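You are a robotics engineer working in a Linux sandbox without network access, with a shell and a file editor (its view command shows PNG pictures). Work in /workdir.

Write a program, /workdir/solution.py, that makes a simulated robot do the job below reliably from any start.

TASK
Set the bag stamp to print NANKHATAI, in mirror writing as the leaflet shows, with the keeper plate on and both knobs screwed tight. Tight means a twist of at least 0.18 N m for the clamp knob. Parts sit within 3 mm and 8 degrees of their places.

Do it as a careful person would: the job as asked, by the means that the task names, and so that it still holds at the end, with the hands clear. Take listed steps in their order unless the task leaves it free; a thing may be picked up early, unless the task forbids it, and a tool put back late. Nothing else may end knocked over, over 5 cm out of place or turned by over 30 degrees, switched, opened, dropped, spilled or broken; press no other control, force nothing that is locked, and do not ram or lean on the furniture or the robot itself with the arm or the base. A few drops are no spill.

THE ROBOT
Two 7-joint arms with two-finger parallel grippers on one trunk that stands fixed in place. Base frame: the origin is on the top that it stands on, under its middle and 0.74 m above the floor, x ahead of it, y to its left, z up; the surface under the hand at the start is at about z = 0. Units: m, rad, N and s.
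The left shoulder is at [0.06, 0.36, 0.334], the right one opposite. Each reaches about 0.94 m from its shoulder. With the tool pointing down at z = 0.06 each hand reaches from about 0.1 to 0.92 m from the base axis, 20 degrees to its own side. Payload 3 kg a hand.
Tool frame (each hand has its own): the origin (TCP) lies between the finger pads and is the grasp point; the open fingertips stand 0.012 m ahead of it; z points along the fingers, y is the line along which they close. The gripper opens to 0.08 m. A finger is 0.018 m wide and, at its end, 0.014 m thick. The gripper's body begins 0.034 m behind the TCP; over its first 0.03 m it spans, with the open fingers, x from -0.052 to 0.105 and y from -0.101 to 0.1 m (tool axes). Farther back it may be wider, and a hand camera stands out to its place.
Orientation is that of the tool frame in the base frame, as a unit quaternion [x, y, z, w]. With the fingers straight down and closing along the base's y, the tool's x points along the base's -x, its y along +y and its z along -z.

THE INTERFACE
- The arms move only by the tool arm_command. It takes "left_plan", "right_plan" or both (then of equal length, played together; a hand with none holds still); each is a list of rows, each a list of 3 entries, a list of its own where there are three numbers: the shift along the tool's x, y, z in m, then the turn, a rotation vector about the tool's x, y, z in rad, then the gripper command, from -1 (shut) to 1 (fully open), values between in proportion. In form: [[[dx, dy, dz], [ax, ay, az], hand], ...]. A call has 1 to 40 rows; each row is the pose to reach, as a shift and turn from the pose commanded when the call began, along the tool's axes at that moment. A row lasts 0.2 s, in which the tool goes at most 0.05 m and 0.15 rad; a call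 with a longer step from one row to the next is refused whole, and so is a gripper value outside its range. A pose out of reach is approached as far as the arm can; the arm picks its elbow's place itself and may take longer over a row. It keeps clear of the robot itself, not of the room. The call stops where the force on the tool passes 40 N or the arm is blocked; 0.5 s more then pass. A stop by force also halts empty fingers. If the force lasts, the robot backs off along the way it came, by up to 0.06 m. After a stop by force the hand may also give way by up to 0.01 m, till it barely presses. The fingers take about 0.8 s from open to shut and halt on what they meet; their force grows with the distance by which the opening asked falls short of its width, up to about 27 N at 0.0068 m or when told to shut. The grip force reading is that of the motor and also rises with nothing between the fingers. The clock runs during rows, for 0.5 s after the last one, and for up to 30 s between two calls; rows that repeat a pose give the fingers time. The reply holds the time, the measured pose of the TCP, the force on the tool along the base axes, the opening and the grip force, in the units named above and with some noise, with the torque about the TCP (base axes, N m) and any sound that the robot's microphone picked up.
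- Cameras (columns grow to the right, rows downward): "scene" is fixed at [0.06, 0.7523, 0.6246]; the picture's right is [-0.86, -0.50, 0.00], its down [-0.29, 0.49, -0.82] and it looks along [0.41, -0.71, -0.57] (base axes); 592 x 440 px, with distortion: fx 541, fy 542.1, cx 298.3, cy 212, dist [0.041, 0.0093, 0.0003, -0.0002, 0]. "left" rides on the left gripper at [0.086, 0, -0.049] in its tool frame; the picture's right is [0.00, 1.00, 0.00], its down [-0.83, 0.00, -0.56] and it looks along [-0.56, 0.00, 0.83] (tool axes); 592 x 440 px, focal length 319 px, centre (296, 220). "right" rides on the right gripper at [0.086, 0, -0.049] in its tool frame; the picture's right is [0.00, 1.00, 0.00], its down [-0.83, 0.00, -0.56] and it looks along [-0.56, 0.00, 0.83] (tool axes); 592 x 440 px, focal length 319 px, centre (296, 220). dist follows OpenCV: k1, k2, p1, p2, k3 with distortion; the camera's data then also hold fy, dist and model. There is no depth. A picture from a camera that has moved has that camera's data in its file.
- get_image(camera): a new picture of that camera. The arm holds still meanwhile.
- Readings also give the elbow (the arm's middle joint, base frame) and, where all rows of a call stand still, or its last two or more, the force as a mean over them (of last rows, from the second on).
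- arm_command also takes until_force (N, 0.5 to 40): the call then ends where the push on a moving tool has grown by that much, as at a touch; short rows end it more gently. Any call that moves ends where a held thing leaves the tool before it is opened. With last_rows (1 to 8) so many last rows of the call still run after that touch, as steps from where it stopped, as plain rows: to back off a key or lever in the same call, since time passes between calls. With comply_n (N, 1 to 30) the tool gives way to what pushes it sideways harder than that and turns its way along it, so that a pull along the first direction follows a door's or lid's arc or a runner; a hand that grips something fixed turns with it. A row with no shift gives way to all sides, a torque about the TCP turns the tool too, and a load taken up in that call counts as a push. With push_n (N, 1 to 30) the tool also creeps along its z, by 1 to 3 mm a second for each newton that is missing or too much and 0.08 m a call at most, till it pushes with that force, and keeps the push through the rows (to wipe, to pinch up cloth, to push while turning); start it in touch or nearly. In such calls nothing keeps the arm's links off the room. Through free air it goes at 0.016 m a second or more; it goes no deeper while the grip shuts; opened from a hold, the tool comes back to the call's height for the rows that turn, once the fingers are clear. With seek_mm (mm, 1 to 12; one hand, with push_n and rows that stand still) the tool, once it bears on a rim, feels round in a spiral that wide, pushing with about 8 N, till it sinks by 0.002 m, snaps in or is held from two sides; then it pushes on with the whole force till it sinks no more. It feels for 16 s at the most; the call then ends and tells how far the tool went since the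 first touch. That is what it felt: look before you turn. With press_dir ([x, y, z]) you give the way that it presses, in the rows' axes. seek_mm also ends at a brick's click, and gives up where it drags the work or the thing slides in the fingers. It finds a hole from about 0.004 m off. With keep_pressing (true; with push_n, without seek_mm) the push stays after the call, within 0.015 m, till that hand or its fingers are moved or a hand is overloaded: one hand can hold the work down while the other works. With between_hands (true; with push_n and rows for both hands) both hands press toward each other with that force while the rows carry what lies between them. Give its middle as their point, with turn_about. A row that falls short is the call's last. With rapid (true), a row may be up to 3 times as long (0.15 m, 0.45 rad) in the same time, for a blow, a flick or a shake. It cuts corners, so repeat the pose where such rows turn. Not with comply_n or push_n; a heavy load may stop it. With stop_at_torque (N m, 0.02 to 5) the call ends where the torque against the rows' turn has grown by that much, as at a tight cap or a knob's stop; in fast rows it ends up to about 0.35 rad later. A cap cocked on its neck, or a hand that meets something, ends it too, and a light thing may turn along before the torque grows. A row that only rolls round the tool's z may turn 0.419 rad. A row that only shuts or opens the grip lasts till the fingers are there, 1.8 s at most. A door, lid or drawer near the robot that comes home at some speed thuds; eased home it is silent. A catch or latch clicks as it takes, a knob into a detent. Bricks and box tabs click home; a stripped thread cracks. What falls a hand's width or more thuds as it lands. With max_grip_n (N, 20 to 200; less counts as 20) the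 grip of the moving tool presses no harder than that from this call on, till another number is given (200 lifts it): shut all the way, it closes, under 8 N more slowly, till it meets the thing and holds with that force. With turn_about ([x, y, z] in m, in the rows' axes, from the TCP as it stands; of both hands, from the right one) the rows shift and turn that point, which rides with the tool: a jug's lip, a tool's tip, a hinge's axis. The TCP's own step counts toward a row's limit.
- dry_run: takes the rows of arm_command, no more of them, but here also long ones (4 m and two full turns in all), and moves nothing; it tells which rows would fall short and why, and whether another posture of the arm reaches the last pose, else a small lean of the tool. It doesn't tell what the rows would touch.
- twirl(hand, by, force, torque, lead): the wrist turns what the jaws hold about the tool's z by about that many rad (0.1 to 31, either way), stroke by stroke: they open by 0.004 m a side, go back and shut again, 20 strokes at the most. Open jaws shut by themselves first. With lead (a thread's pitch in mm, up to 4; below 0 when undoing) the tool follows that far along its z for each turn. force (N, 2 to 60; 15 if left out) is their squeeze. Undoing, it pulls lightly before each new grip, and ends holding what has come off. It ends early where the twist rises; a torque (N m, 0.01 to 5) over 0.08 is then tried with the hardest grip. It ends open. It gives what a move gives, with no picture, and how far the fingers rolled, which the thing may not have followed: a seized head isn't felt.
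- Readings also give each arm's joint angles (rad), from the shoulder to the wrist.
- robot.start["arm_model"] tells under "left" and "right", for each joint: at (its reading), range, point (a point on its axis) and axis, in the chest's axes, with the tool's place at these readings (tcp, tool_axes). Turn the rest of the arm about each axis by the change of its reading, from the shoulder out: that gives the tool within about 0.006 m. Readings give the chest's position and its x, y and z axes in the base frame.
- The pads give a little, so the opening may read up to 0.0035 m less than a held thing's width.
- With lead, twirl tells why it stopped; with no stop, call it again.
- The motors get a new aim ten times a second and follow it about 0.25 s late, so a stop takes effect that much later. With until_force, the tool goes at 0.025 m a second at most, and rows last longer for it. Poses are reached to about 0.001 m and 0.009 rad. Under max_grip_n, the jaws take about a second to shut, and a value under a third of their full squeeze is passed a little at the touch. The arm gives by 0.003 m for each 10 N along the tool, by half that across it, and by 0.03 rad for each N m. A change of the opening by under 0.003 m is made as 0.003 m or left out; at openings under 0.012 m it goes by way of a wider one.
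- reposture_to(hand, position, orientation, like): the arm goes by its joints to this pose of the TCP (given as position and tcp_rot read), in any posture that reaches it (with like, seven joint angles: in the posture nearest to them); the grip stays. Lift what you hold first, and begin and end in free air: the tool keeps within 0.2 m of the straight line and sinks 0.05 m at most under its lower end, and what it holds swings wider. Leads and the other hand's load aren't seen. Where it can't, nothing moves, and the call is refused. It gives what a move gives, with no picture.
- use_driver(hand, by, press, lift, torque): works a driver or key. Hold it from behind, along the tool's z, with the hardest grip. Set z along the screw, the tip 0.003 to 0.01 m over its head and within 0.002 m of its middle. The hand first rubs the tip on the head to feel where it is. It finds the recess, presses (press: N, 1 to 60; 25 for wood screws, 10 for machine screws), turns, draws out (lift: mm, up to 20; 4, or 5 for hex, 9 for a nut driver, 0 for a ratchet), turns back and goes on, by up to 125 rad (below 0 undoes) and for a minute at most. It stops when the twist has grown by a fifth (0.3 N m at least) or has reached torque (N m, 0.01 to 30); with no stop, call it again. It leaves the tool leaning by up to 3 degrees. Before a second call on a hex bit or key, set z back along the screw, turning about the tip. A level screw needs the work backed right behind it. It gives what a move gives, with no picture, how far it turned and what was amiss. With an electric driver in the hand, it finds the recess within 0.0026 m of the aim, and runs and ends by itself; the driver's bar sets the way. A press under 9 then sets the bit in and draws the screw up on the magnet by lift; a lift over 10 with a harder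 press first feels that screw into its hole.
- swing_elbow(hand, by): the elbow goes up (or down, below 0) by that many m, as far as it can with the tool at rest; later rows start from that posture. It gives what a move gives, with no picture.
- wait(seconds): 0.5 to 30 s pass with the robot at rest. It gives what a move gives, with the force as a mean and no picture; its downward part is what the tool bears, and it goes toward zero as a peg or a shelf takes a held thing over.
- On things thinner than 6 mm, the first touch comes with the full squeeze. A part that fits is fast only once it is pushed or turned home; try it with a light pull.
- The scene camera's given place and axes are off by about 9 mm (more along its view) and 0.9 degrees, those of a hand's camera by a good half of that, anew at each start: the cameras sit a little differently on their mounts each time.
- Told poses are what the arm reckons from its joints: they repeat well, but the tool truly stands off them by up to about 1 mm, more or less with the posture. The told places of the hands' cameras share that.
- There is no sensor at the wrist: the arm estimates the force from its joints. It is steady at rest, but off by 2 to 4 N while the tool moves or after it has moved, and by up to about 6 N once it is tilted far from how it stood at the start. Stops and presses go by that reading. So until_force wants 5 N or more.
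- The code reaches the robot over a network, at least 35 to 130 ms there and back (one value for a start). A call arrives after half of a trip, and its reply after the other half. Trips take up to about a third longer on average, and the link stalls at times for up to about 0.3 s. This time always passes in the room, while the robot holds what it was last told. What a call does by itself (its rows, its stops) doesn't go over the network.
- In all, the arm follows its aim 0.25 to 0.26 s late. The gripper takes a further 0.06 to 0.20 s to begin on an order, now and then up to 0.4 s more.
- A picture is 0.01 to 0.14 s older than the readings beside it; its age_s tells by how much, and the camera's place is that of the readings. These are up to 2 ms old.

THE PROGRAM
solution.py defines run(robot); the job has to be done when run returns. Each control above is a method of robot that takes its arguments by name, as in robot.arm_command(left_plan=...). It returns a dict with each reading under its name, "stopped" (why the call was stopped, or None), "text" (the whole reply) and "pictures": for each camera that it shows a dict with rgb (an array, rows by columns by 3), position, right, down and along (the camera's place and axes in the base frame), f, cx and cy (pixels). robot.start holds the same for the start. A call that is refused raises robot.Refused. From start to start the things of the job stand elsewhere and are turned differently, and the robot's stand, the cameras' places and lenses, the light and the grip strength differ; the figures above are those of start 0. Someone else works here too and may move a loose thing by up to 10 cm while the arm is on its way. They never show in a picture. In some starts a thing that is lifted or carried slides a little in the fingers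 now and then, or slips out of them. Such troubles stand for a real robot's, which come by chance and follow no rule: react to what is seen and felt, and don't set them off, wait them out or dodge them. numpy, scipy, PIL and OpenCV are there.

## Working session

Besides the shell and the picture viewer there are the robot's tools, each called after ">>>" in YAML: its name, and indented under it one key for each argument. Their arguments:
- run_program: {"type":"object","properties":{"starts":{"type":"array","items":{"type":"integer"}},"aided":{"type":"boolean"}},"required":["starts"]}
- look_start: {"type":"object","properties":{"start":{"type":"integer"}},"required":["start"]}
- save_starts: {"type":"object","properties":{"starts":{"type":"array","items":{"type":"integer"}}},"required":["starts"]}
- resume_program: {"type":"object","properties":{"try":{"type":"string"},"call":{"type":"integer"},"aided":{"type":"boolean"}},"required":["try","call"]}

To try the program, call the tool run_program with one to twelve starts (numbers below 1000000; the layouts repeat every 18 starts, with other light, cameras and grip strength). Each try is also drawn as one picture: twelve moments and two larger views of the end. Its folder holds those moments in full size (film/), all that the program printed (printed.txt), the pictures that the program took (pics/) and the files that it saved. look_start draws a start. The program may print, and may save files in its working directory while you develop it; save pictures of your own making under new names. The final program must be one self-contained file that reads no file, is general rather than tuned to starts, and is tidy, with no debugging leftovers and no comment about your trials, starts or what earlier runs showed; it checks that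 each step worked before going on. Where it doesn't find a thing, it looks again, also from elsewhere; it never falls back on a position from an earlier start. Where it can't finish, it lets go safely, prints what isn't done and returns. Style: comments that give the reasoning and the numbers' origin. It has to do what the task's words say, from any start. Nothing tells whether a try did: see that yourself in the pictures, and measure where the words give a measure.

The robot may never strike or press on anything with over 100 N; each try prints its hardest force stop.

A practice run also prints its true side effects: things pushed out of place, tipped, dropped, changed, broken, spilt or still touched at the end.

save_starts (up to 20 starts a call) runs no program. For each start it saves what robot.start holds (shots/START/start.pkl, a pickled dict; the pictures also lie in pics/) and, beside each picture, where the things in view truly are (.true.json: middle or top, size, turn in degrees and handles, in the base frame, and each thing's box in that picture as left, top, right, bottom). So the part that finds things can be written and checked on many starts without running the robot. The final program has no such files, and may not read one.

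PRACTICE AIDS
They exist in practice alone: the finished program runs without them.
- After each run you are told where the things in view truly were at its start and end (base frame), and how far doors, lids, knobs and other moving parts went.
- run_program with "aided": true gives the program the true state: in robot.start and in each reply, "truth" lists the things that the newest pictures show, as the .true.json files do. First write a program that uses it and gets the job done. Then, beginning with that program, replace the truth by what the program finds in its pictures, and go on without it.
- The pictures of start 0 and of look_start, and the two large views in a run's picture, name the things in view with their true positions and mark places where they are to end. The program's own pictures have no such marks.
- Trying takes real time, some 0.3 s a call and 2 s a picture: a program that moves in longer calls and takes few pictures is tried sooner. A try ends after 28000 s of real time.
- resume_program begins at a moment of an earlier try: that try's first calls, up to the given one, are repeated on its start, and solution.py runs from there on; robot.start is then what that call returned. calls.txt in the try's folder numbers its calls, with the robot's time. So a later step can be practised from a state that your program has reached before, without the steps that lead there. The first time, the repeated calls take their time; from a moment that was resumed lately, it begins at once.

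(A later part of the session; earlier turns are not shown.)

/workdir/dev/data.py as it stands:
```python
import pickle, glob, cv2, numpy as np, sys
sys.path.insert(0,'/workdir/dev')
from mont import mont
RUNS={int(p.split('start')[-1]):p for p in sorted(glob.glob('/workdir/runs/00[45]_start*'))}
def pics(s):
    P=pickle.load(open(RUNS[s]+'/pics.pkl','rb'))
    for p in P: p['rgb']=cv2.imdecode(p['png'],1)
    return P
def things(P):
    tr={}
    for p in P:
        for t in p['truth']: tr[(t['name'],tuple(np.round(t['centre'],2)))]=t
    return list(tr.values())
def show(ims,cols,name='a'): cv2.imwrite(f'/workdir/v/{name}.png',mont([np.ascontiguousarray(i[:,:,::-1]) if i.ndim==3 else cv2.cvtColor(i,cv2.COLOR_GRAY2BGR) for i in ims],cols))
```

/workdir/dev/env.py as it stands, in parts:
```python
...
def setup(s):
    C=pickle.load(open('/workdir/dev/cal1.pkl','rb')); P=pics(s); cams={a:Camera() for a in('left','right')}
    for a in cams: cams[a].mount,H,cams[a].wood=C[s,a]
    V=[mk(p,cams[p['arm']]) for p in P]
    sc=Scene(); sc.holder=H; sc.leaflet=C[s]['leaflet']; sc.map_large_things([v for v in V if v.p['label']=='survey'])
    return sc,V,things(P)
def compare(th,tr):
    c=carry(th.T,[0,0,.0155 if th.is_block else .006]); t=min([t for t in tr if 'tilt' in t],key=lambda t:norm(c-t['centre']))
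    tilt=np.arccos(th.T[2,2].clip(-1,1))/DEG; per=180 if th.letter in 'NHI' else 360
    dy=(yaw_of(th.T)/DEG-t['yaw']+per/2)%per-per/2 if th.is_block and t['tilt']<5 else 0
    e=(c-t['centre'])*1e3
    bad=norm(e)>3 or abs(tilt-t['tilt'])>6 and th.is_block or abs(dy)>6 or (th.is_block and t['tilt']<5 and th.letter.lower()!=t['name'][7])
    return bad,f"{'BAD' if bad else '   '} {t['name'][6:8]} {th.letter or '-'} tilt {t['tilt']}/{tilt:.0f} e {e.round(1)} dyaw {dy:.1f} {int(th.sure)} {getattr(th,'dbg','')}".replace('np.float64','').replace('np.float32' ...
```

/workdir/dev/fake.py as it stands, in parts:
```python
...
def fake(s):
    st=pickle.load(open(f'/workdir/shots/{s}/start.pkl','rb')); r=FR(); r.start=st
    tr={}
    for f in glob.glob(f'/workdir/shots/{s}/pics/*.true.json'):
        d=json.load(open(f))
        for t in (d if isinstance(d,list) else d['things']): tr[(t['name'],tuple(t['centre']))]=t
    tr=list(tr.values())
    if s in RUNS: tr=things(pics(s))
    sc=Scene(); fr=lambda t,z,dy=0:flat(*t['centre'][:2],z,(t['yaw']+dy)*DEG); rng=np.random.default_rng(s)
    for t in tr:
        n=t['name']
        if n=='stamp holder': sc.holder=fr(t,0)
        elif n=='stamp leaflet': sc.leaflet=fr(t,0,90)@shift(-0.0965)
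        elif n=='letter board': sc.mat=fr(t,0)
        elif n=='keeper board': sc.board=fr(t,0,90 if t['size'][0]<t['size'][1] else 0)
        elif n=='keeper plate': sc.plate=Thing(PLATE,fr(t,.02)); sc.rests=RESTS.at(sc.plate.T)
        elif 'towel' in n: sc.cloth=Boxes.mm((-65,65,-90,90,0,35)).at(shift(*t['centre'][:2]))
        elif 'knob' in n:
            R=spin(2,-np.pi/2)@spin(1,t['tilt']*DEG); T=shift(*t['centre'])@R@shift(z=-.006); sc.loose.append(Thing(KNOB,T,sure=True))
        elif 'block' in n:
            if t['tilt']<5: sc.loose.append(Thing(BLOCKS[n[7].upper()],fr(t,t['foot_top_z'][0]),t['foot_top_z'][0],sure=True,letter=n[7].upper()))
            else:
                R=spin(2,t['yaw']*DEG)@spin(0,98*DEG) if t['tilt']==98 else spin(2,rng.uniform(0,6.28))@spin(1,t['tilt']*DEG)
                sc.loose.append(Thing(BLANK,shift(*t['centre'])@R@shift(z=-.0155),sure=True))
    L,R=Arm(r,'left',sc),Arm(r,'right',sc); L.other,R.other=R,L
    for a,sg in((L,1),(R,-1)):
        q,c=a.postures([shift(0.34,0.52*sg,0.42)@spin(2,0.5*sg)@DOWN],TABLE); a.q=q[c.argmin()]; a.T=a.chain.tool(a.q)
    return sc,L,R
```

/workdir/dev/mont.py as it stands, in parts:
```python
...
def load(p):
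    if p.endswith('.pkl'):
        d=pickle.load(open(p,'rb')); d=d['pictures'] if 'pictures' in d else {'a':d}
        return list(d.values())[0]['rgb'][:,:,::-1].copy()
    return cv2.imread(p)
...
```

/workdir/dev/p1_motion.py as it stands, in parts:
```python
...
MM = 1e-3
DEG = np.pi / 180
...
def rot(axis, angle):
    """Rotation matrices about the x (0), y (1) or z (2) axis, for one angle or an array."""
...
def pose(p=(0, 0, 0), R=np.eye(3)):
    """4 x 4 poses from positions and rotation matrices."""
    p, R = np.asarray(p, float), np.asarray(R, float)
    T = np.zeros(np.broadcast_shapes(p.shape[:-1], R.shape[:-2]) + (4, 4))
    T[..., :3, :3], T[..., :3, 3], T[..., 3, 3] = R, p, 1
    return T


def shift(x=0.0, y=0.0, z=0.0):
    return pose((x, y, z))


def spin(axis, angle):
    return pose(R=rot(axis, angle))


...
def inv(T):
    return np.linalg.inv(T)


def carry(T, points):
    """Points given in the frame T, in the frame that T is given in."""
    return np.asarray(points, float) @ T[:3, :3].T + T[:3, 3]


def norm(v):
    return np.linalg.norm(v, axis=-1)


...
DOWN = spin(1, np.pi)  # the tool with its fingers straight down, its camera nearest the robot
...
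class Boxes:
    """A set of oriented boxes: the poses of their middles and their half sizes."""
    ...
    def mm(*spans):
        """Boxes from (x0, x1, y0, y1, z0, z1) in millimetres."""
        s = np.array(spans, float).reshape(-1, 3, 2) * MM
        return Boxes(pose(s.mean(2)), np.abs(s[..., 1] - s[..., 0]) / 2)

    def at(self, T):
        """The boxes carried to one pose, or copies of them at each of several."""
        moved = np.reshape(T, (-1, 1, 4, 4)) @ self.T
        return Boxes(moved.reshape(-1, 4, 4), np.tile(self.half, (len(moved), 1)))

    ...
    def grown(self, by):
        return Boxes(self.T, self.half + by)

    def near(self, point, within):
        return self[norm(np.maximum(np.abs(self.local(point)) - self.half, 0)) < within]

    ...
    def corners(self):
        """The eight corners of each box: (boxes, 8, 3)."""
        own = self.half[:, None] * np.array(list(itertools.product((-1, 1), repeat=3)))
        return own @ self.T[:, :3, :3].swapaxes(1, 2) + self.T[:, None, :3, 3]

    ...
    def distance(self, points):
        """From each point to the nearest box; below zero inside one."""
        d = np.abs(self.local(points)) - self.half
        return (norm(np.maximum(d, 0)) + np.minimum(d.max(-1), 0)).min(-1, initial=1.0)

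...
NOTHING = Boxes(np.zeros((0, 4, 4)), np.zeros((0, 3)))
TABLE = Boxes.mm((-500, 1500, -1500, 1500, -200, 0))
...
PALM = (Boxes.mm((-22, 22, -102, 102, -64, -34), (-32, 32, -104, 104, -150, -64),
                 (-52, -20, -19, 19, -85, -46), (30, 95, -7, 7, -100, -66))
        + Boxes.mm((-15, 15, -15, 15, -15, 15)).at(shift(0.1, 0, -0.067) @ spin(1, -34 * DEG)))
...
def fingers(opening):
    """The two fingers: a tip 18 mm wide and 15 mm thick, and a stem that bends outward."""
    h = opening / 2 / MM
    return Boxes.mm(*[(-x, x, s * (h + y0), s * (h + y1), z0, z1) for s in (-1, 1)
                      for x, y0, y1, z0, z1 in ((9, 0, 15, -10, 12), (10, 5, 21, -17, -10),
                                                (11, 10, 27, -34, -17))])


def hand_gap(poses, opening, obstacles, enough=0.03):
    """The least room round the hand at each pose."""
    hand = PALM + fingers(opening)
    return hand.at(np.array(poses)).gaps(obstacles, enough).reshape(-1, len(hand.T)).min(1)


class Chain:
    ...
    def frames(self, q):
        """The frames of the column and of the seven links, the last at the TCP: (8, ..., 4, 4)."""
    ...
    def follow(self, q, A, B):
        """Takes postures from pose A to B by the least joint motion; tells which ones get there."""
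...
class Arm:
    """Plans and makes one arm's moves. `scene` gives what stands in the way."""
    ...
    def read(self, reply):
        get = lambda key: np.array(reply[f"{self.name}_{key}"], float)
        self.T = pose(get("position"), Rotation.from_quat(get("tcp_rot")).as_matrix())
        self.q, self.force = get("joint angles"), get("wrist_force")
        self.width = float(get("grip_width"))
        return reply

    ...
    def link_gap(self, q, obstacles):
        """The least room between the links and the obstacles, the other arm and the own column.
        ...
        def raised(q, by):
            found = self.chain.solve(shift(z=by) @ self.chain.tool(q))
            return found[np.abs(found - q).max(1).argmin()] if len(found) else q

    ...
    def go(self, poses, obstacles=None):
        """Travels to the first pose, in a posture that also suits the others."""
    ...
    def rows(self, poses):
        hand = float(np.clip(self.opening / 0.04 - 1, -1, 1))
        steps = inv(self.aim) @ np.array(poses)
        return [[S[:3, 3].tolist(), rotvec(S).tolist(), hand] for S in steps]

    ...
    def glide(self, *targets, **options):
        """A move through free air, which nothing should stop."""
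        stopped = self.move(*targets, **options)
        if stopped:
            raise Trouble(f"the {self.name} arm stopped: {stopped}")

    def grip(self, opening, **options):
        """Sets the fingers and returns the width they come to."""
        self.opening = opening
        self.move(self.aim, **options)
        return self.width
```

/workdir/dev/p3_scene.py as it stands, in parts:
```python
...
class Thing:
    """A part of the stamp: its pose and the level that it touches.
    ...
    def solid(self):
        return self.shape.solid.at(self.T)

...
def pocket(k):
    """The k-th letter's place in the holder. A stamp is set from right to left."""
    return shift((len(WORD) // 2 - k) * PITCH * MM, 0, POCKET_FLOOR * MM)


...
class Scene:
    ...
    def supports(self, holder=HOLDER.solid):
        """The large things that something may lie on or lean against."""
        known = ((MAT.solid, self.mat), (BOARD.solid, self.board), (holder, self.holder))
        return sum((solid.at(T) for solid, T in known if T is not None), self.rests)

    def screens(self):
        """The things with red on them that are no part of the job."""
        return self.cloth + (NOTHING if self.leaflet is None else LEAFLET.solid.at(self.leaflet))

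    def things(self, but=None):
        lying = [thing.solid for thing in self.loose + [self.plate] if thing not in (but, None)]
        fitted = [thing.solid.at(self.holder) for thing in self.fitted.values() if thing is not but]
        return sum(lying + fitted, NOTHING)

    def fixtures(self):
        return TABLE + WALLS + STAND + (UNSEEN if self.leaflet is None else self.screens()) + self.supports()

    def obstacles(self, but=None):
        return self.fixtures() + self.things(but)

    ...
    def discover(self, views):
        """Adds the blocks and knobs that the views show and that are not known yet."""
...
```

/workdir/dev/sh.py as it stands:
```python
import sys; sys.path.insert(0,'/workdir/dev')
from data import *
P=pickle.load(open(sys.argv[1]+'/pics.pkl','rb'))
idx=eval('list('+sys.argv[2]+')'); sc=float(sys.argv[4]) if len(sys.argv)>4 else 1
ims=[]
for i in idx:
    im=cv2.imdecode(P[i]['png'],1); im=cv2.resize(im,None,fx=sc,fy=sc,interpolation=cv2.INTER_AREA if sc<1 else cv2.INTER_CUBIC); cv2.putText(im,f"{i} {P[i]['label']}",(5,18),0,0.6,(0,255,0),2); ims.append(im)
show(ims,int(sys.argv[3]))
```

```bash
cd /workdir && cp dev/p4_plan.py dev/p4_old.py && cat > dev/p4_plan.py <<'EOF'


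# ----------------------------------------------------------------------------------------------
# Ways to hold a thing and to set it down
# ----------------------------------------------------------------------------------------------

HOVER = 0.055       # the hand looks from this high over a grasp, clear of the tallest block
PLAY = 0.010        # the fingers open this much wider than the thing, if there is room
ON_ITS_SIDE = 8     # the cost of setting a thing down other than upright
ARM_WEIGHT = 0.3    # what the arm's comfort counts beside the safety of a grasp
HAND_OUTLINE = np.unique((PALM + fingers(0.02)).corners.reshape(-1, 3) * [1, 0, 1], axis=0)


def lifted(P, by):
    """Tool poses moved upward, in the plane of the pads so that these pass the thing freely."""
    up = np.array([0, 0, 1]) - P[..., 2, 1, None] * P[..., :3, 1]
    return pose(by * up / norm(up)[..., None]) @ P


def lowest(T, points):
    """The height of the lowest of the points, for each of the poses T."""
    return (T[..., 2, :3] @ points.T).min(-1) + T[..., 2, 3]


def tightness(gap, weight):
    """A cost for coming nearer than 5 mm, the sum of what pictures and arm may be off by."""
    return np.where(gap > 0.0008, weight * np.maximum(1 - gap / 0.005, 0), np.inf)


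def stances(shape, held):
    """How to set down a thing that is held so (in tool axes): tool poses over the origin, costs.

    The hand can tilt by about 33 degrees with its camera down and by 62 with it up before it meets
    the table, which together is just enough to stand a lying block up. A block may be let go a few
    degrees off upright; it tips only at 20. Failing that, the thing is laid on a side.
    """
    ups = held[:, :3, :3] @ np.array([(0, 0, 1), (1, 0, 0), (-1, 0, 0), (0, 0.99, -0.14), (0, -0.99, -0.14)]).T
    best, cheapest = np.zeros_like(held), np.full(len(held), np.inf)
    for side, lean in itertools.product(range(5), (0, 2, -2, 4, -4, 7, -7)):
        x, y, z = ups[..., side].T
        P = DOWN @ spin(1, np.arctan2(x, -z) + lean * DEG)
        P[:, 2, 3] = -lowest(P @ held, shape.corners)
        P[:, 0, 3] = -(P @ held @ [*shape.middle(np.eye(4)), 1])[:, 0]
        cost = ON_ITS_SIDE * (side > 0) + 0.2 * abs(lean) + tightness(lowest(P, HAND_OUTLINE), 2)
        better = (cost < cheapest) & (P[:, 2, 2] < 0) & (np.abs(y) < 0.25)
        best[better], cheapest[better] = P[better], cost[better]
    return best, cheapest


@dataclass
class Grasps:
    """Tool poses in a thing's frame. Those of one `family` differ only by a shift.

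    Each has the width between the pads, a cost, and further costs for setting the thing down and
    for fitting it to the holder.
    """
    T: np.ndarray
    family: np.ndarray
    width: np.ndarray
    cost: np.ndarray
    setting: np.ndarray
    fitting: np.ndarray

    def ranked(self, T, to_fit):
        """The grasps that keep the hand off the table with the thing at T, best first, and costs."""
        poses = T @ self.T
        tilt, roll = np.arccos(np.clip(-poses[:, 2, 2], -1, 1)), np.abs(poses[:, 2, 1])
        cost = self.cost + (self.fitting if to_fit else self.setting) + 2 * tilt + 2 * roll
        index = np.flatnonzero(np.isfinite(cost) & (tilt < 72 * DEG) & (roll < 0.72))
        index = index[lowest(poses[index], HAND_OUTLINE) > 0.0008]
        index = index[np.argsort(cost[index])]
        return index, cost[index]


def face(x, z0, z1):
    """Points 2 mm apart on a flat side, `x` mm to both sides of its middle."""
    return np.array(list(itertools.product(np.arange(1 - x, x, 2), [0], np.arange(z0 + 1, z1, 2)))) * MM


def side_grasps(shape, width, frames, step, side, avoid=np.zeros((0, 3)), fits=lambda T: False):
    """Grasps across two opposite sides, along the y of each frame and at any tilt about it.

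    The more of `side` the pads cover the better, and they must keep off `avoid`. `fits` tells
    which of the grasps leave room for fitting the thing.
    """
    tilts, x, z = (a.ravel() for a in np.meshgrid(np.arange(0, 360, step), np.arange(-14, 15, 2),
                                                  np.arange(-2, 33, 2)))
    T = pose(np.c_[x, 0 * x, z] * MM) @ DOWN @ spin(1, tilts * DEG)

    def under_pad(points, margin):
        x, z = (np.float32(row[:, :3]) @ np.float32(points.T) + row[:, 3:] for row in inv(T).swapaxes(0, 1)[::2])
        return (np.abs(x) < 0.009 + margin) & (z > -0.009) & (z < 0.012 + margin)

    cover = under_pad(side, 0).mean(1)
    cover /= cover.max()
    # The thing stays 6 mm clear of the palm.
    keep = ((cover > 0.36) & ~under_pad(avoid, 0.0025).any(1)
            & (lowest(inv(frames[0] @ T), shape.corners) > -0.028))
    each = lambda values: np.tile(values[keep], len(frames))
    T = (frames[:, None] @ T[keep]).reshape(-1, 4, 4)
    family = each(tilts) + 360 * np.repeat(np.arange(len(frames)), keep.sum()) + 1j * width
    return Grasps(T, family, np.full(len(T), width), each(3 * (1 - cover) + 0.03 * np.abs(x)),
                  stances(shape, inv(T))[1], np.where(fits(T), 0, np.full(len(T), np.inf)))


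def all_grasps():
    """The grasps of blocks, knobs and the plate, by their colour."""
    # A block goes into its pocket held across the holder, by its body, with the hand above its foot.
    across = side_grasps(BLANK, 0.019, spin(2, [0, np.pi]), 3, face(7, FOOT_TOP, BODY_TOP), face(7, 0, FOOT_TOP),
                         lambda T: (lowest(T, HAND_OUTLINE) > 0.0115) & (T[:, 2, 2] < -0.7))
    along = side_grasps(BLANK, 0.014, spin(2, [np.pi / 2, -np.pi / 2]), 3, face(9, 0, BODY_TOP))
    ends = shift(z=TYPE_HEIGHT / 2 * MM) @ spin(0, [np.pi / 2, -np.pi / 2]) @ shift(z=-0.015)
    by_ends = side_grasps(BLANK, 0.031, ends, 6, face(6, 7, 23))
    block = Grasps(*map(np.concatenate, zip(*(vars(kind).values() for kind in (across, along, by_ends)))))
    # A knob is screwed about the tool's own axis, and its rim has to lie within the pads' width.
    knob = side_grasps(KNOB, 0.025, spin(2, np.arange(0, 360, 15) * DEG), 6, face(3, 2, KNOB_TOP),
                       fits=lambda T: (T[:, 2, 2] < -0.999) & (norm(T[:, :2, 3]) == 0) & (T[:, 2, 3] > 0.013))
    knob.cost += 300 * np.maximum(np.abs(inv(knob.T)[:, 0] @ [*KNOB.mark, 1]) - 0.003, 0)
    # The plate is held across its width, best at its middle and with the fingertips 5 mm below it.
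    x, z, turns = (a.ravel() for a in np.meshgrid([0, -20, 20, -40, 40], [7, 9, 11, 13], [0, 180]))
    plate = Grasps(pose(np.c_[x, 0 * x, z] * MM) @ spin(2, turns * DEG) @ DOWN, turns + 1j * x,
                   np.full(len(x), 0.042), 0.06 * np.abs(x) + 0.3 * (z - 7), 0.0 * x, 0.0 * x)
    return {"cream": block, "dark": knob, "brass": plate}


@dataclass
class Plan:
    """A way to take a thing: the tool's pose in the thing's frame, and the fingers' settings."""
    arm: Arm
    thing: Thing
    grasp: np.ndarray
    width: float
    opening: float
    cost: float


class Planner:
    """Chooses grasps, places to set things down, and strokes. `chance` varies a second attempt."""

    def __init__(self, scene):
        self.scene, self.grasps = scene, all_grasps()
        self.random, self.chance = np.random.default_rng(1), 0.0

    def room(self, thing, poses, opening):
        """A cost for the hand's nearness to other things; most for those that could be upset."""
        points = np.array(poses)[:, :3, 3]
        middle = points.mean(0)
        within = norm(points - middle).max() + 0.2
        return sum(tightness(hand_gap(poses, opening, boxes.near(middle, within), 0.005), weight)
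                   for boxes, weight in ((self.scene.fixtures(), 1), (self.scene.things(but=thing), 4)))

    def effort(self, arm, thing, P):
        """The arm's cost for coming down to the pose P."""
        return ARM_WEIGHT * arm.effort([lifted(P, HOVER), P], self.scene.obstacles(but=thing))

    def seat_room(self, thing, poses, width):
        """The hand's room at a seat, shut and opened; taken a little above, as it may stop there."""
        poses = lifted(poses, 0.006 if thing.shape is PLATE else 0.002)
        shut = self.room(thing, poses, width) if thing.is_block else 0
        return 0.5 * np.minimum(shut, 8) + self.room(thing, poses, width + 0.008)

    def grasp(self, arm, thing, seats=None):
        """The best plan for taking the thing, or None.

        With `seats`, the grasp must suit fitting the thing, at one of these poses if any are given;
        else it must suit setting the thing down.
        """
        grasps = self.grasps[thing.shape.cue]
        index, cost = grasps.ranked(thing.T, seats is not None)
        best, tried = Plan(arm, thing, None, 0, 0, np.inf), {}
        for first in range(0, len(index), 300):
            if cost[first] > best.cost - 0.8:
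                break
            chunk, found = index[first:first + 300], []
            for width in set(grasps.width[chunk]):
                these = grasps.width[chunk] == width
                G, base = grasps.T[chunk[these]], cost[first:first + 300][these]
                if seats:
                    base = base + np.min([self.seat_room(thing, seat @ G, width) for seat in seats], 0)
                for play, extra in ((PLAY, 0), (0.006, 1)):
                    total = base + extra + self.room(thing, thing.T @ G, width + play)
                    found += [(c, i, width + play) for c, i in zip(total, chunk[these]) if c < np.inf]
            for total, i, opening in sorted(found):
                # Nearly equal grasps fare alike with the arm, so only the best of a family is tried.
                if total > best.cost - 0.8 or tried.get(grasps.family[i], np.inf) <= total:
                    continue
                P = thing.T @ grasps.T[i]
                if self.room(thing, [lifted(P, by) for by in (0.012, 0.025, 0.04, HOVER)], opening).max() > total:
                    continue
                tried[grasps.family[i]] = total
                total += self.effort(arm, thing, P) + self.chance * self.random.random()
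                if seats and total < best.cost:
                    total += min(self.effort(arm, thing, seat @ grasps.T[i]) for seat in seats)
                if total < best.cost:
                    best = Plan(arm, thing, grasps.T[i], grasps.width[i], opening, total)
        return best if best.cost < np.inf else None

    def seat(self, arm, thing, seats, held):
        """Which of the seats suits the arm best with the thing held so; None if none will do."""
        poses = np.array(seats) @ inv(held)
        costs = self.seat_room(thing, poses, arm.width) + [self.effort(arm, thing, P) for P in poses]
        return costs.argmin() if costs.min() < np.inf else None

    def spots(self, arm, reach):
        """Level places on the table or the mat with `reach` of room round them, clear of the walls,
        the leaflet and the arms' feet by a hand's breadth."""
        scene = self.scene
        xy = np.array(list(itertools.product(np.arange(0.2, 0.6, 0.015), np.arange(-0.55, 0.53, 0.015))))
        spots = raised(xy, 0.004)
        keep = scene.supports().distance(spots) > reach - 0.01
        if scene.mat is not None:
            on_mat = MAT.solid.at(scene.mat).grown([-reach / 2, -reach / 2, 0]).distance(spots) < 0
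            keep, spots[on_mat, 2] = keep | on_mat, 0.012
        keep &= scene.things().distance(spots) > reach
        keep &= (scene.screens() + WALLS).distance(spots + [0, 0, 0.06]) > reach + 0.07
        keep &= np.minimum(*(norm(xy - a.chain.shoulder[:2]) for a in (arm, arm.other))) > 0.25
        return spots[keep] - [0, 0, 0.004]

    def spot(self, arm, thing, held):
        """The tool pose for setting the thing down near the hand, at a place and turn from which it
        can be taken up again in the best way; and the level there. None if there is no room."""
        (stance,), (cost,) = stances(thing.shape, held[None])
        spots = self.spots(arm, 0.16 if thing.shape is PLATE else 0.045)
        if cost == np.inf or not len(spots):
            return None
        grasps = self.grasps[thing.shape.cue]
        again = grasps.ranked(stance @ held, to_fit=cost < ON_ITS_SIDE)[0][0]
        uses = ((stance, arm.width + PLAY), (stance @ held @ grasps.T[again], grasps.width[again] + PLAY))
        way = 3 * norm(spots[:, :2] - arm.T[:2, 3]) + self.chance * self.random.random(len(spots))
        spots, way = spots[np.argsort(way)], np.sort(way)
        best, cheapest = None, np.inf
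        for first, yaw in itertools.product(range(0, len(spots), 80), np.arange(0, 360, 20) * DEG):
            if way[first] > cheapest - 0.8:
                break
            places, cost = pose(spots[first:first + 80], rot(2, yaw)), way[first:first + 80]
            for P, opening in uses:
                # A further 10 mm from other things leave room for the poses to change a little.
                cost = (cost + self.room(thing, lifted(places @ P, 0.001), opening)
                        + (hand_gap(places @ P, opening, self.scene.things(), 0.015) < 0.015))
            if cost.min() < cheapest - 0.8:
                place = places[cost.argmin()]
                total = cost.min() + sum(self.effort(arm, thing, place @ P) for P, _ in uses)
                if total < cheapest:
                    best, cheapest = (place @ stance, place[2, 3]), total
        return best

    def strokes(self, arm, knob, stud):
        """The tool pose at which strokes on a seated knob begin and how far they turn; or None.

        The open fingers must pass the last letter, and the hand the leaflet.
        """
        step = 10 * DEG
        poses = shift(*stud) @ DOWN @ spin(2, np.arange(36) * step)
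        letters = sum((thing.solid.at(self.scene.holder) for thing in self.scene.fitted.values()
                       if thing.is_block), NOTHING)
        free = ((hand_gap(poses, 0.034, letters) > 0.002)
                & (hand_gap(poses, 0.04, self.scene.screens() + WALLS + STAND) > 0.008))
        best, cheapest = None, np.inf
        for count, first in itertools.product((15, 11, 8, 5, 3), range(36)):
            shortness = 0.5 * (15 - count)
            if shortness < cheapest - 2 and np.roll(free, -first)[:count + 1].all():
                way = [lifted(poses[first], HOVER), poses[first], poses[(first + count) % 36]]
                cost = shortness + arm.effort(way, self.scene.obstacles(but=knob))
                if cost < cheapest:
                    best, cheapest = (poses[first], count * step), cost
        return best
EOF
cat > dev/t26.py <<'EOF'
exec(open('/workdir/dev/fake.py').read())
t0=time.process_time(); pl=Planner(None); print({k:len(g.T) for k,g in pl.grasps.items()},time.process_time()-t0)
def desc(p):
    G=p.grasp; P=p.thing.T@G; tilt=np.arcsin(P[2,0]*1)/DEG
    return f"{p.arm.name} c {p.cost:.1f} w{p.width*1e3:.0f}/{p.opening*1e3:.0f} tilt {tilt:.0f} roll {np.arcsin(P[2,1])/DEG:.0f} at {(G[:3,3]*1e3).round(0)} low {lowest(P,HAND_OUTLINE)*1e3:.1f}"
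verbose='v' in sys.argv
for s in [int(a) for a in sys.argv[1:] if a!='v'] or range(18):
    sc,L,R=fake(s); pl.scene=sc
    print('start',s,len(sc.blocks),len(sc.knobs))
    for th in sc.loose+[sc.plate]:
        if th.letter in('L','E'): continue
        t0=time.process_time(); arms=(L,R) if th.is_block else (R,L); g=None; out=''; seats=None
        if th.letter: seats=[sc.holder@pocket(WORD.index(th.letter))]
        elif th.shape is PLATE: seats=[sc.holder@shift(z=.018)@spin(2,y) for y in(0,np.pi)]
        elif not th.is_block: seats=[]
        if seats is not None: g=pl.grasp(arms[0],th,seats) or pl.grasp(arms[1],th,seats)
        how='fit'
        if g is None:
            g=pl.grasp(arms[0],th) or pl.grasp(arms[1],th); how='set'
            if g:
                a=g.arm; st,c=stances(th.shape,inv(g.grasp)[None]); T0,q0=a.T,a.q; a.width=g.width
                a.T=th.T@g.grasp; a.q=a.ranked([lifted(a.T,HOVER),a.T],sc.obstacles(th))[0][0]; sc.loose.remove(th); sp=pl.spot(a,th,inv(g.grasp)); sc.loose.append(th); a.T,a.q=T0,q0
                out=f" stance c {c[0]:.1f} tilt {np.arcsin(st[0][2,0])/DEG:.0f} low {lowest(st[0],HAND_OUTLINE)*1e3:.1f} spot {None if sp is None else sp[0][:3,3]}"
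        if verbose or g is None or g.cost>9 or how=='set' and (sp is None or c[0]>7): print(f"  {th!s:8} {th.middle[:2]} {np.arccos(th.T[2,2].clip(-1,1))/DEG:3.0f} {how} {g and desc(g)}{out} cpu {time.process_time()-t0:.1f}",flush=True)
    sc.fitted={k:Thing(BLANK,pocket(k)) for k in range(9)}
    out=[]
    for x in(-.115,.115):
        r=pl.strokes(R,None,carry(sc.holder,[x,0,.036])); out.append(r and round(r[1]/DEG))
    print('  strokes',out)
EOF
export OMP_NUM_THREADS=1; time python3 dev/t26.py v 0 6 2>&1 | cut -c1-190
```

```text
{'cream': 53350, 'dark': 147600, 'brass': 40} 6.541687405999999
start 0 11 2
  block    [0.2  0.21]  90 set left c 12.0 w31/41 tilt -0 roll 0 at [-10.  -7.  16.] low 5.0 stance c 8.0 tilt -0 low 5.0 spot [0.32 0.01 0.02] cpu 1.9
  block    [0.49 0.33]  98 set left c 7.3 w14/24 tilt -29 roll 0 at [ 0. 10. 24.] low 4.9 stance c 2.6 tilt 62 low 2.0 spot [0.48 0.33 0.03] cpu 0.7
  block N  [0.27 0.27]   0 fit left c 3.4 w19/29 tilt -0 roll 0 at [-4.  0. 26.] low 22.0 cpu 0.4
  block K  [0.22 0.1 ]   0 fit left c 2.8 w19/29 tilt 3 roll 0 at [ 2. -0. 28.] low 15.5 cpu 0.3
  block H  [0.26 0.12]   0 fit left c 2.2 w19/29 tilt 6 roll 0 at [ 0.  0. 26.] low 21.1 cpu 0.5
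  block    [0.32 0.35]  98 set left c 5.9 w14/24 tilt -32 roll 0 at [ 0. 10. 24.] low 3.7 stance c 1.4 tilt 59 low 5.4 spot [0.33 0.39 0.03] cpu 1.2
  block T  [0.26 0.31]   0 fit left c 5.4 w19/25 tilt -0 roll 0 at [ 8. -0. 26.] low 22.0 cpu 0.4
  block    [0.39 0.06]  98 set left c 6.9 w14/24 tilt -29 roll 0 at [ 0. 10. 24.] low 4.9 stance c 2.6 tilt 62 low 2.0 spot [0.39 0.12 0.03] cpu 0.4
  block I  [0.23 0.29]   0 fit left c 2.8 w19/29 tilt -9 roll 0 at [ 0.  0. 26.] low 20.7 cpu 0.2
  knob     [ 0.3  -0.25]   0 fit right c 1.6 w25/35 tilt -0 roll 0 at [ 0.  0. 14.] low 10.0 cpu 0.2
  knob     [ 0.28 -0.37]   0 fit right c 1.8 w25/35 tilt -0 roll 0 at [ 0.  0. 14.] low 10.0 cpu 0.3
  plate    [ 0.36 -0.32]   0 fit right c 2.7 w42/52 tilt -0 roll 0 at [0. 0. 7.] low 15.0 cpu 0.1
  strokes [150, 50]
start 6 11 2
  block N  [0.23 0.41]   0 fit left c 2.8 w19/29 tilt -6 roll 0 at [ 0.  0. 26.] low 21.1 cpu 0.2
  block    [0.19 0.37]  90 set None cpu 0.6
  block    [0.2  0.31]  90 set None cpu 0.6
  block K  [0.27 0.39]   0 fit left c 2.4 w19/29 tilt -6 roll 0 at [ 0.  0. 26.] low 21.1 cpu 0.4
  block    [0.49 0.35]  90 set left c 7.9 w19/29 tilt -21 roll 0 at [-10.   0.  28.] low 2.6 stance c 1.4 tilt 62 low 5.4 spot [0.49 0.37 0.03] cpu 0.2
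  block A  [0.33 0.21]   0 fit left c 2.0 w19/29 tilt -0 roll 0 at [ 0.  0. 24.] low 20.0 cpu 0.5
  block    [0.19 0.22]  98 set left c 10.8 w14/24 tilt -7 roll 0 at [-0.  6.  8.] low 5.0 stance c 8.0 tilt -7 low 5.1 spot [0.36 0.28 0.03] cpu 1.2
  block A  [0.33 0.39]   0 fit left c 2.0 w19/29 tilt -0 roll 0 at [ 0.  0. 24.] low 20.0 cpu 0.3
  block    [0.47 0.24]  90 set left c 11.5 w19/29 tilt -0 roll 0 at [-14.   0.  22.] low 9.0 stance c 8.0 tilt -0 low 9.0 spot [0.49 0.26 0.02] cpu 0.2
  knob     [ 0.26 -0.19]   0 fit right c 1.6 w25/35 tilt -0 roll 0 at [ 0.  0. 14.] low 10.0 cpu 0.2
  knob     [ 0.31 -0.31]   0 fit right c 1.6 w25/35 tilt -0 roll 0 at [ 0.  0. 14.] low 10.0 cpu 0.3
  plate    [ 0.35 -0.24]   0 fit right c 2.2 w42/52 tilt -0 roll 0 at [0. 0. 7.] low 15.0 cpu 0.1
  strokes [50, 150]
real	0m19.917s
user	0m19.046s
sys	0m0.669s
```

```bash
cd /workdir && cat dev/t14.py | head -20; python3 dev/sh.py runs/005_start6 '[i for i,p in enumerate(P) if p["label"] in("survey","board")][3:9]' 3 0.8
```

```text
exec(open('/workdir/dev/env.py').read())
for s in [int(a) for a in sys.argv[1:]] or RUNS:
    sc,V,tr=setup(s); t0=time.process_time(); Scene.rejected.clear()
    sc.discover([v for v in V if v.p['label'] in('survey','board')])
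    print('start',s,len(sc.blocks),len(sc.knobs),'cloth',len(sc.cloth.T),'cpu %.1f'%(time.process_time()-t0),'min part/share',min(t.dbg[0][1] for t in sc.loose),min(t.dbg[0][2] for t in sc.loose),min(t.dbg[0][3] for t in sc.loose),'lead',min(t.dbg[1][0]-t.dbg[2][0] for t in sc.loose))
    print('    rej',len(Scene.rejected),sorted([(r[2][2],r[2],r[0]) for r in Scene.rejected])[-3:])
    for th in sc.loose:
        bad,txt=compare(th,tr)
        if bad or len(sys.argv)==2: print(txt)
```

View /workdir/v/a.png

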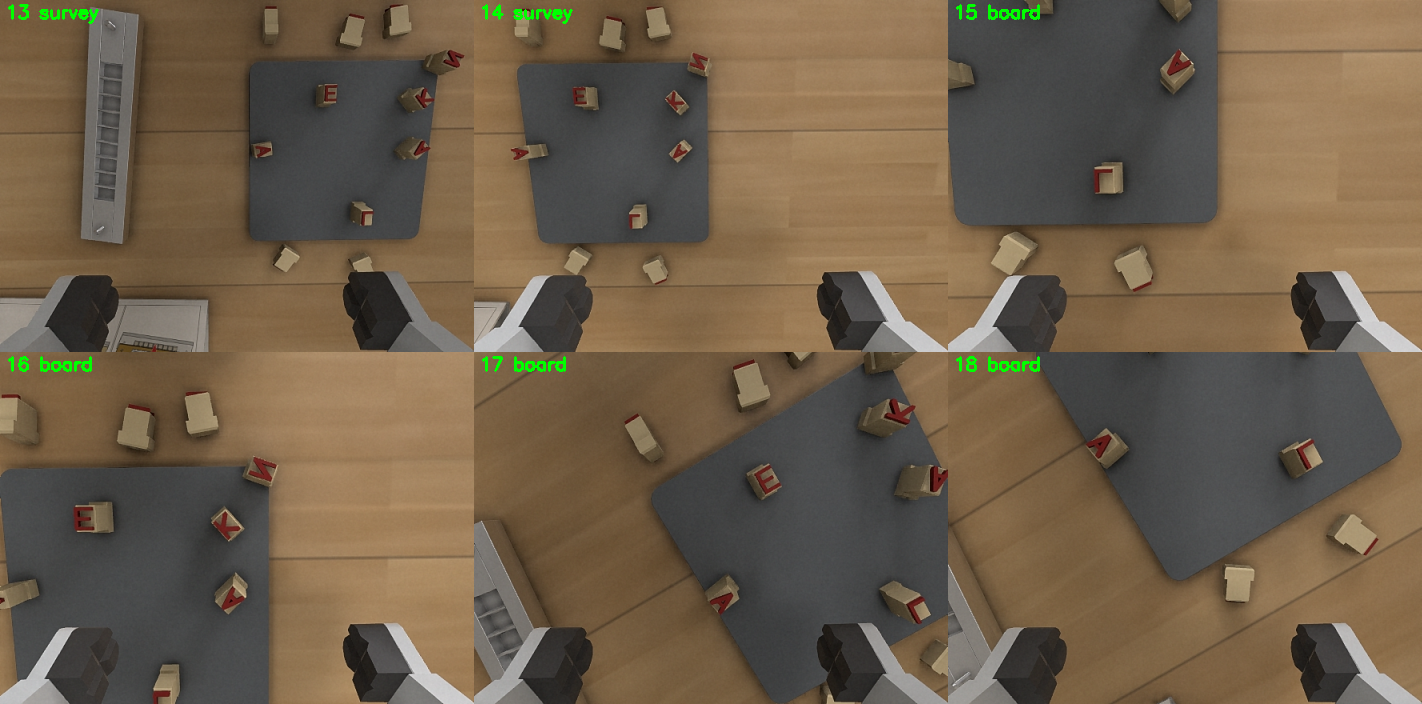

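```bash
cd /workdir && python3 - <<'EOF'
s=open('dev/p4_plan.py').read()
s=s.replace('''def side_grasps(shape, width, frames, step, side, avoid=np.zeros((0, 3)), fits=lambda T: False):
    """Grasps across two opposite sides, along the y of each frame and at any tilt about it.

    The more of `side` the pads cover the better, and they must keep off `avoid`. `fits` tells
    which of the grasps leave room for fitting the thing.
    """''','''def side_grasps(shape, width, frames, step, side, avoid=np.zeros((0, 3)), fits=lambda T: False):
    """Grasps across two opposite sides, along the y of each frame and at any tilt about it.

    The more of `side` the pads cover the better, and they must keep off `avoid`. `fits` tells
    which of the grasps leave room for fitting the thing.
    """''')
s=s.replace('''    # The thing stays 6 mm clear of the palm.
    keep = ((cover > 0.36) & ~under_pad(avoid, 0.0025).any(1)
            & (lowest(inv(frames[0] @ T), shape.corners) > -0.028))
''','''    # The thing stays 6 mm clear of the palm, and a round one has to lie well within the pads' width.
    off_centre = np.abs(inv(T)[:, 0] @ [*side.mean(0), 1])
    keep = ((cover > 0.36) & ~under_pad(avoid, 0.0025).any(1) & ((off_centre < 0.004) | (shape is not KNOB))
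            & (lowest(inv(frames[0] @ T), shape.corners) > -0.028))
''')
s=s.replace('''    # A knob is screwed about the tool's own axis, and its rim has to lie within the pads' width.
''','''    # A knob is screwed about the tool's own axis.
''')
s=s.replace('''    knob.cost += 300 * np.maximum(np.abs(inv(knob.T)[:, 0] @ [*KNOB.mark, 1]) - 0.003, 0)
''','')
open('dev/p4_plan.py','w').write(s)
EOF
cat > dev/t27.py <<'EOF'
# cache discovered scenes
exec(open('/workdir/dev/env.py').read())
out={}
for s in RUNS:
    sc,V,tr=setup(s); sc.discover([v for v in V if v.p['label'] in('survey','board')])
    out[s]=[(t.is_block,t.letter,t.T,t.level) for t in sc.loose]
    print(s,len(sc.blocks),len(sc.knobs),[compare(t,tr)[1] for t in sc.loose if compare(t,tr)[0]])
pickle.dump(out,open('/workdir/dev/found.pkl','wb'))
EOF
export OMP_NUM_THREADS=1; python3 dev/t27.py | cut -c1-300
python3 - <<'EOF'
s=open('/workdir/dev/fake.py').read()
s=s.replace("    L,R=Arm(r,'left',sc)","""    F=pickle.load(open('/workdir/dev/found.pkl','rb'))
    if s in F and 'rand' not in sys.argv: sc.loose=[Thing(BLOCKS[l] if l else BLANK if b else KNOB,T,lv,sure=True,letter=l) for b,l,T,lv in F[s]]
    L,R=Arm(r,'left',sc)""")
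open('/workdir/dev/fake.py','w').write(s)
EOF
sed -i "s/if a!='v'\]/if a.isdigit()]/" dev/t26.py
time python3 dev/t26.py 0 2 5 6 7 8 9 12 15 2>&1 | cut -c1-190
```

```text
0 11 2 []
12 11 2 ['BAD  n - tilt 63/70 e [ 0.6  0.6 -1.6] dyaw 0.0 0 [(679, 0.93, 0.84, 79), (679, 0.93, 0.64, 70, 0.0), (673, 0.92, 0.64, 71, 0.0), (588, 0.87, 0.62, 76, 0.0)]']
15 11 2 ['BAD  h - tilt 90/78 e [ 1.7 -0.8  2.9] dyaw 0.0 1 [(726, 0.75, 0.69, 63), (726, 0.75, 0.59, 78, 0.0), (678, 0.8, 0.48, 90, 0.0), (649, 0.8, 0.45, 90, 0.0)]']
2 11 2 []
5 11 2 []
6 11 2 []
7 11 2 []
8 11 2 []
9 11 2 []
{'cream': 53350, 'dark': 63648, 'brass': 40} 3.8420584040000003
start 0 11 2
  block    [0.2  0.21]  90 set left c 11.2 w19/29 tilt -0 roll -0 at [-10.   0.  22.] low 5.0 stance c 8.0 tilt -0 low 5.0 spot [0.42 0.13 0.03] cpu 2.2
  strokes [150, 50]
start 2 11 2
  block    [0.19 0.45]  90 set left c 11.9 w19/29 tilt -12 roll -0 at [-12.   0.  20.] low 5.4 stance c 8.0 tilt -12 low 5.4 spot [0.3  0.54 0.02] cpu 1.2
  strokes [50, 150]
start 5 11 2
  strokes [80, 110]
start 6 11 2
  block    [0.19 0.22]  98 set left c 10.8 w14/24 tilt -7 roll 0 at [-0.  6.  8.] low 5.1 stance c 8.0 tilt -7 low 5.1 spot [0.36 0.28 0.03] cpu 1.4
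  block    [0.19 0.37]  90 set None cpu 0.7
  block    [0.2  0.31]  90 set right c 12.3 w19/29 tilt -18 roll 0 at [-12.   0.  20.] low 4.8 stance c 8.1 tilt -18 low 4.8 spot [0.35 0.28 0.03] cpu 1.0
  strokes [50, 150]
start 7 11 2
  block    [0.47 0.15]  90 set left c 10.9 w19/29 tilt -12 roll 0 at [-12.   0.  20.] low 5.4 stance c 8.0 tilt -12 low 5.4 spot [0.49 0.38 0.02] cpu 0.3
  strokes [150, 150]
start 8 11 2
  strokes [80, 150]
start 9 11 2
  block    [0.2  0.18]  90 set left c 10.9 w19/29 tilt -0 roll 0 at [-10.   0.  22.] low 5.0 stance c 8.0 tilt -0 low 5.0 spot [0.22 0.13 0.02] cpu 1.4
  block    [0.43 0.38]  98 set left c 9.8 w14/24 tilt 1 roll -0 at [ 0.  6. 10.] low 5.7 stance c 8.0 tilt 1 low 5.7 spot [0.42 0.44 0.02] cpu 0.5
  strokes [30, 50]
start 12 11 2
  block    [0.2  0.24]  90 set left c 12.1 w19/29 tilt 12 roll -0 at [-12.   0.  20.] low 5.4 stance c 8.0 tilt 12 low 5.4 spot [0.39 0.36 0.02] cpu 1.5
  block    [0.19 0.13]  98 set left c 10.3 w14/24 tilt -1 roll 0 at [-0.  6. 10.] low 5.7 stance c 8.0 tilt -1 low 5.7 spot [0.38 0.04 0.02] cpu 1.3
  strokes [150, 50]
start 15 11 2
  block    [0.2  0.37]  90 set None cpu 0.5
  block    [0.2  0.29]  78 set None cpu 1.1
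  block    [0.2  0.24]  90 set left c 13.2 w19/25 tilt -15 roll -0 at [-12.   0.  22.] low 5.1 stance c 8.0 tilt -15 low 5.1 spot [0.36 0.4  0.03] cpu 1.7
  strokes [150, 80]
real	1m5.980s
user	1m5.187s
sys	0m0.254s
```

```bash
cd /workdir && cat > dev/e6.py <<'EOF'
import pickle
class Sc:
    def obstacles(s): return TABLE+Boxes.mm((150,520,-600,600,0,42),(500,900,-450,360,0,275),(760,900,-1000,1000,0,1000),(-500,900,-800,-680,0,1500))
def run(robot):
    log=open('log.txt','w')
    def P(*a): print(*a,file=log,flush=True)
    sc=Sc(); L=Arm(robot,'left',sc); R=Arm(robot,'right',sc); L.other=R; R.other=L
    def park(a):
        s=1 if a is L else -1
        a.go([shift(0.34,0.52*s,0.42)@spin(2,0.5*s)@DOWN])
    for a in (L,R): a.glide(shift(z=0.38-a.T[2,3])@a.aim,step=0.045)
    park(R); res=[]
    for a in (L,R):
        a.grip(0.03)
        for az in (0,-35):
          for cam in (0,180):       # camera toward the column, or away
            for dyaw,tilt in ((0,0),(0,15),(0,30),(0,45),(30,20),(60,10),(90,0)):
                if cam==180 and tilt>31: continue
                if az and dyaw: continue
                Ts=[shift(.06,.36)@spin(2,az*DEG)@shift(r,0,z)@spin(2,dyaw*DEG)@spin(1,tilt*DEG)@spin(2,cam*DEG)@DOWN for r,z in [(.27,.11)]+[(r,.022) for r in np.arange(.26,.095,-.01)]]
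                try: a.go([Ts[0]])
                except Trouble as e: P(a.name,az,cam,dyaw,tilt,'no start',e); continue
                t=robot.dry_run(**{a.name+'_plan':a.rows(Ts[1:])})['text']
                q=a.q[None]; mine=[]
                for A,B in zip(Ts,Ts[1:]):
                    q,ok=a.chain.follow(q,A,B); mine.append(round(float(a.link_gap(q,NOTHING)[0])*1e3) if ok[0] else None)
                P(a.name,az,cam,dyaw,tilt,'q',a.q.round(2),'\n  ',mine,'\n  ',t.replace('\n',' | '))
        park(a)
EOF
cat dev/p1_motion.py dev/e6.py > solution.py
```

```text
(no output)
```

>>> run_program:
  starts: [6]
  aided: true

```text
start 6: the program ran to its end; ended at 168 s after 106 calls; force stops 0; side effects: none; picture: runs/008_start6/film.png
truly, at the start (base frame, m): stamp holder middle [0.306, 0.034, 0.017], turned -9.0 degrees; letter n block middle [0.232, 0.412, 0.024], turned 160.0 degrees; letter a block middle [0.184, 0.366, 0.007], turned 150.0 degrees; letter n block middle [0.195, 0.315, 0.007], turned -154.0 degrees; letter k block middle [0.271, 0.386, 0.024], turned -48.0 degrees; letter h block middle [0.484, 0.35, 0.007], turned -129.0 degrees; letter a block middle [0.325, 0.214, 0.024], turned 9.0 degrees; letter t block middle [0.188, 0.223, 0.011], turned -90.0 degrees; letter a block middle [0.326, 0.388, 0.024], turned -136.0 degrees; letter i block middle [0.471, 0.246, 0.007], turned -77.0 degrees; keeper plate middle [0.349, -0.244, 0.022], turned 3.0 degrees; clamp knob middle [0.262, -0.19, 0.014], turned -58.0 degrees; clamp knob middle [0.307, -0.312, 0.014], turned -34.0 degrees; stamp leaflet middle [0.622, -0.07, 0.133], turned -92.0 degrees; letter l block middle [0.405, 0.335, 0.024], turned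 -90.0 degrees; letter board middle [0.335, 0.31, 0.004], turned -90.0 degrees
truly, at the end (base frame, m): stamp holder middle [0.306, 0.034, 0.017], turned -9.0 degrees; letter n block middle [0.232, 0.412, 0.024], turned 160.0 degrees; letter a block middle [0.184, 0.366, 0.007], turned 150.0 degrees; letter n block middle [0.195, 0.315, 0.007], turned -154.0 degrees; letter k block middle [0.271, 0.386, 0.024], turned -48.0 degrees; letter h block middle [0.484, 0.35, 0.007], turned -129.0 degrees; letter a block middle [0.325, 0.214, 0.024], turned 9.0 degrees; letter t block middle [0.188, 0.223, 0.011], turned -90.0 degrees; letter a block middle [0.326, 0.388, 0.024], turned -136.0 degrees; letter i block middle [0.471, 0.246, 0.007], turned -77.0 degrees; keeper plate middle [0.349, -0.244, 0.022], turned 3.0 degrees; clamp knob middle [0.262, -0.19, 0.014], turned -58.0 degrees; clamp knob middle [0.307, -0.312, 0.014], turned -34.0 degrees; red towel middle [0.47, -0.484, 0.021], its own corners [[0.528, -0.578, 0.004], [0.454, -0.511, 0.001], [0.38, -0.479, 0.005], [0.515, -0.42, 0.007]], 20% lying open; letter l block middle [0.405, 0.335, 0.024], turned -90.0 degrees
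```

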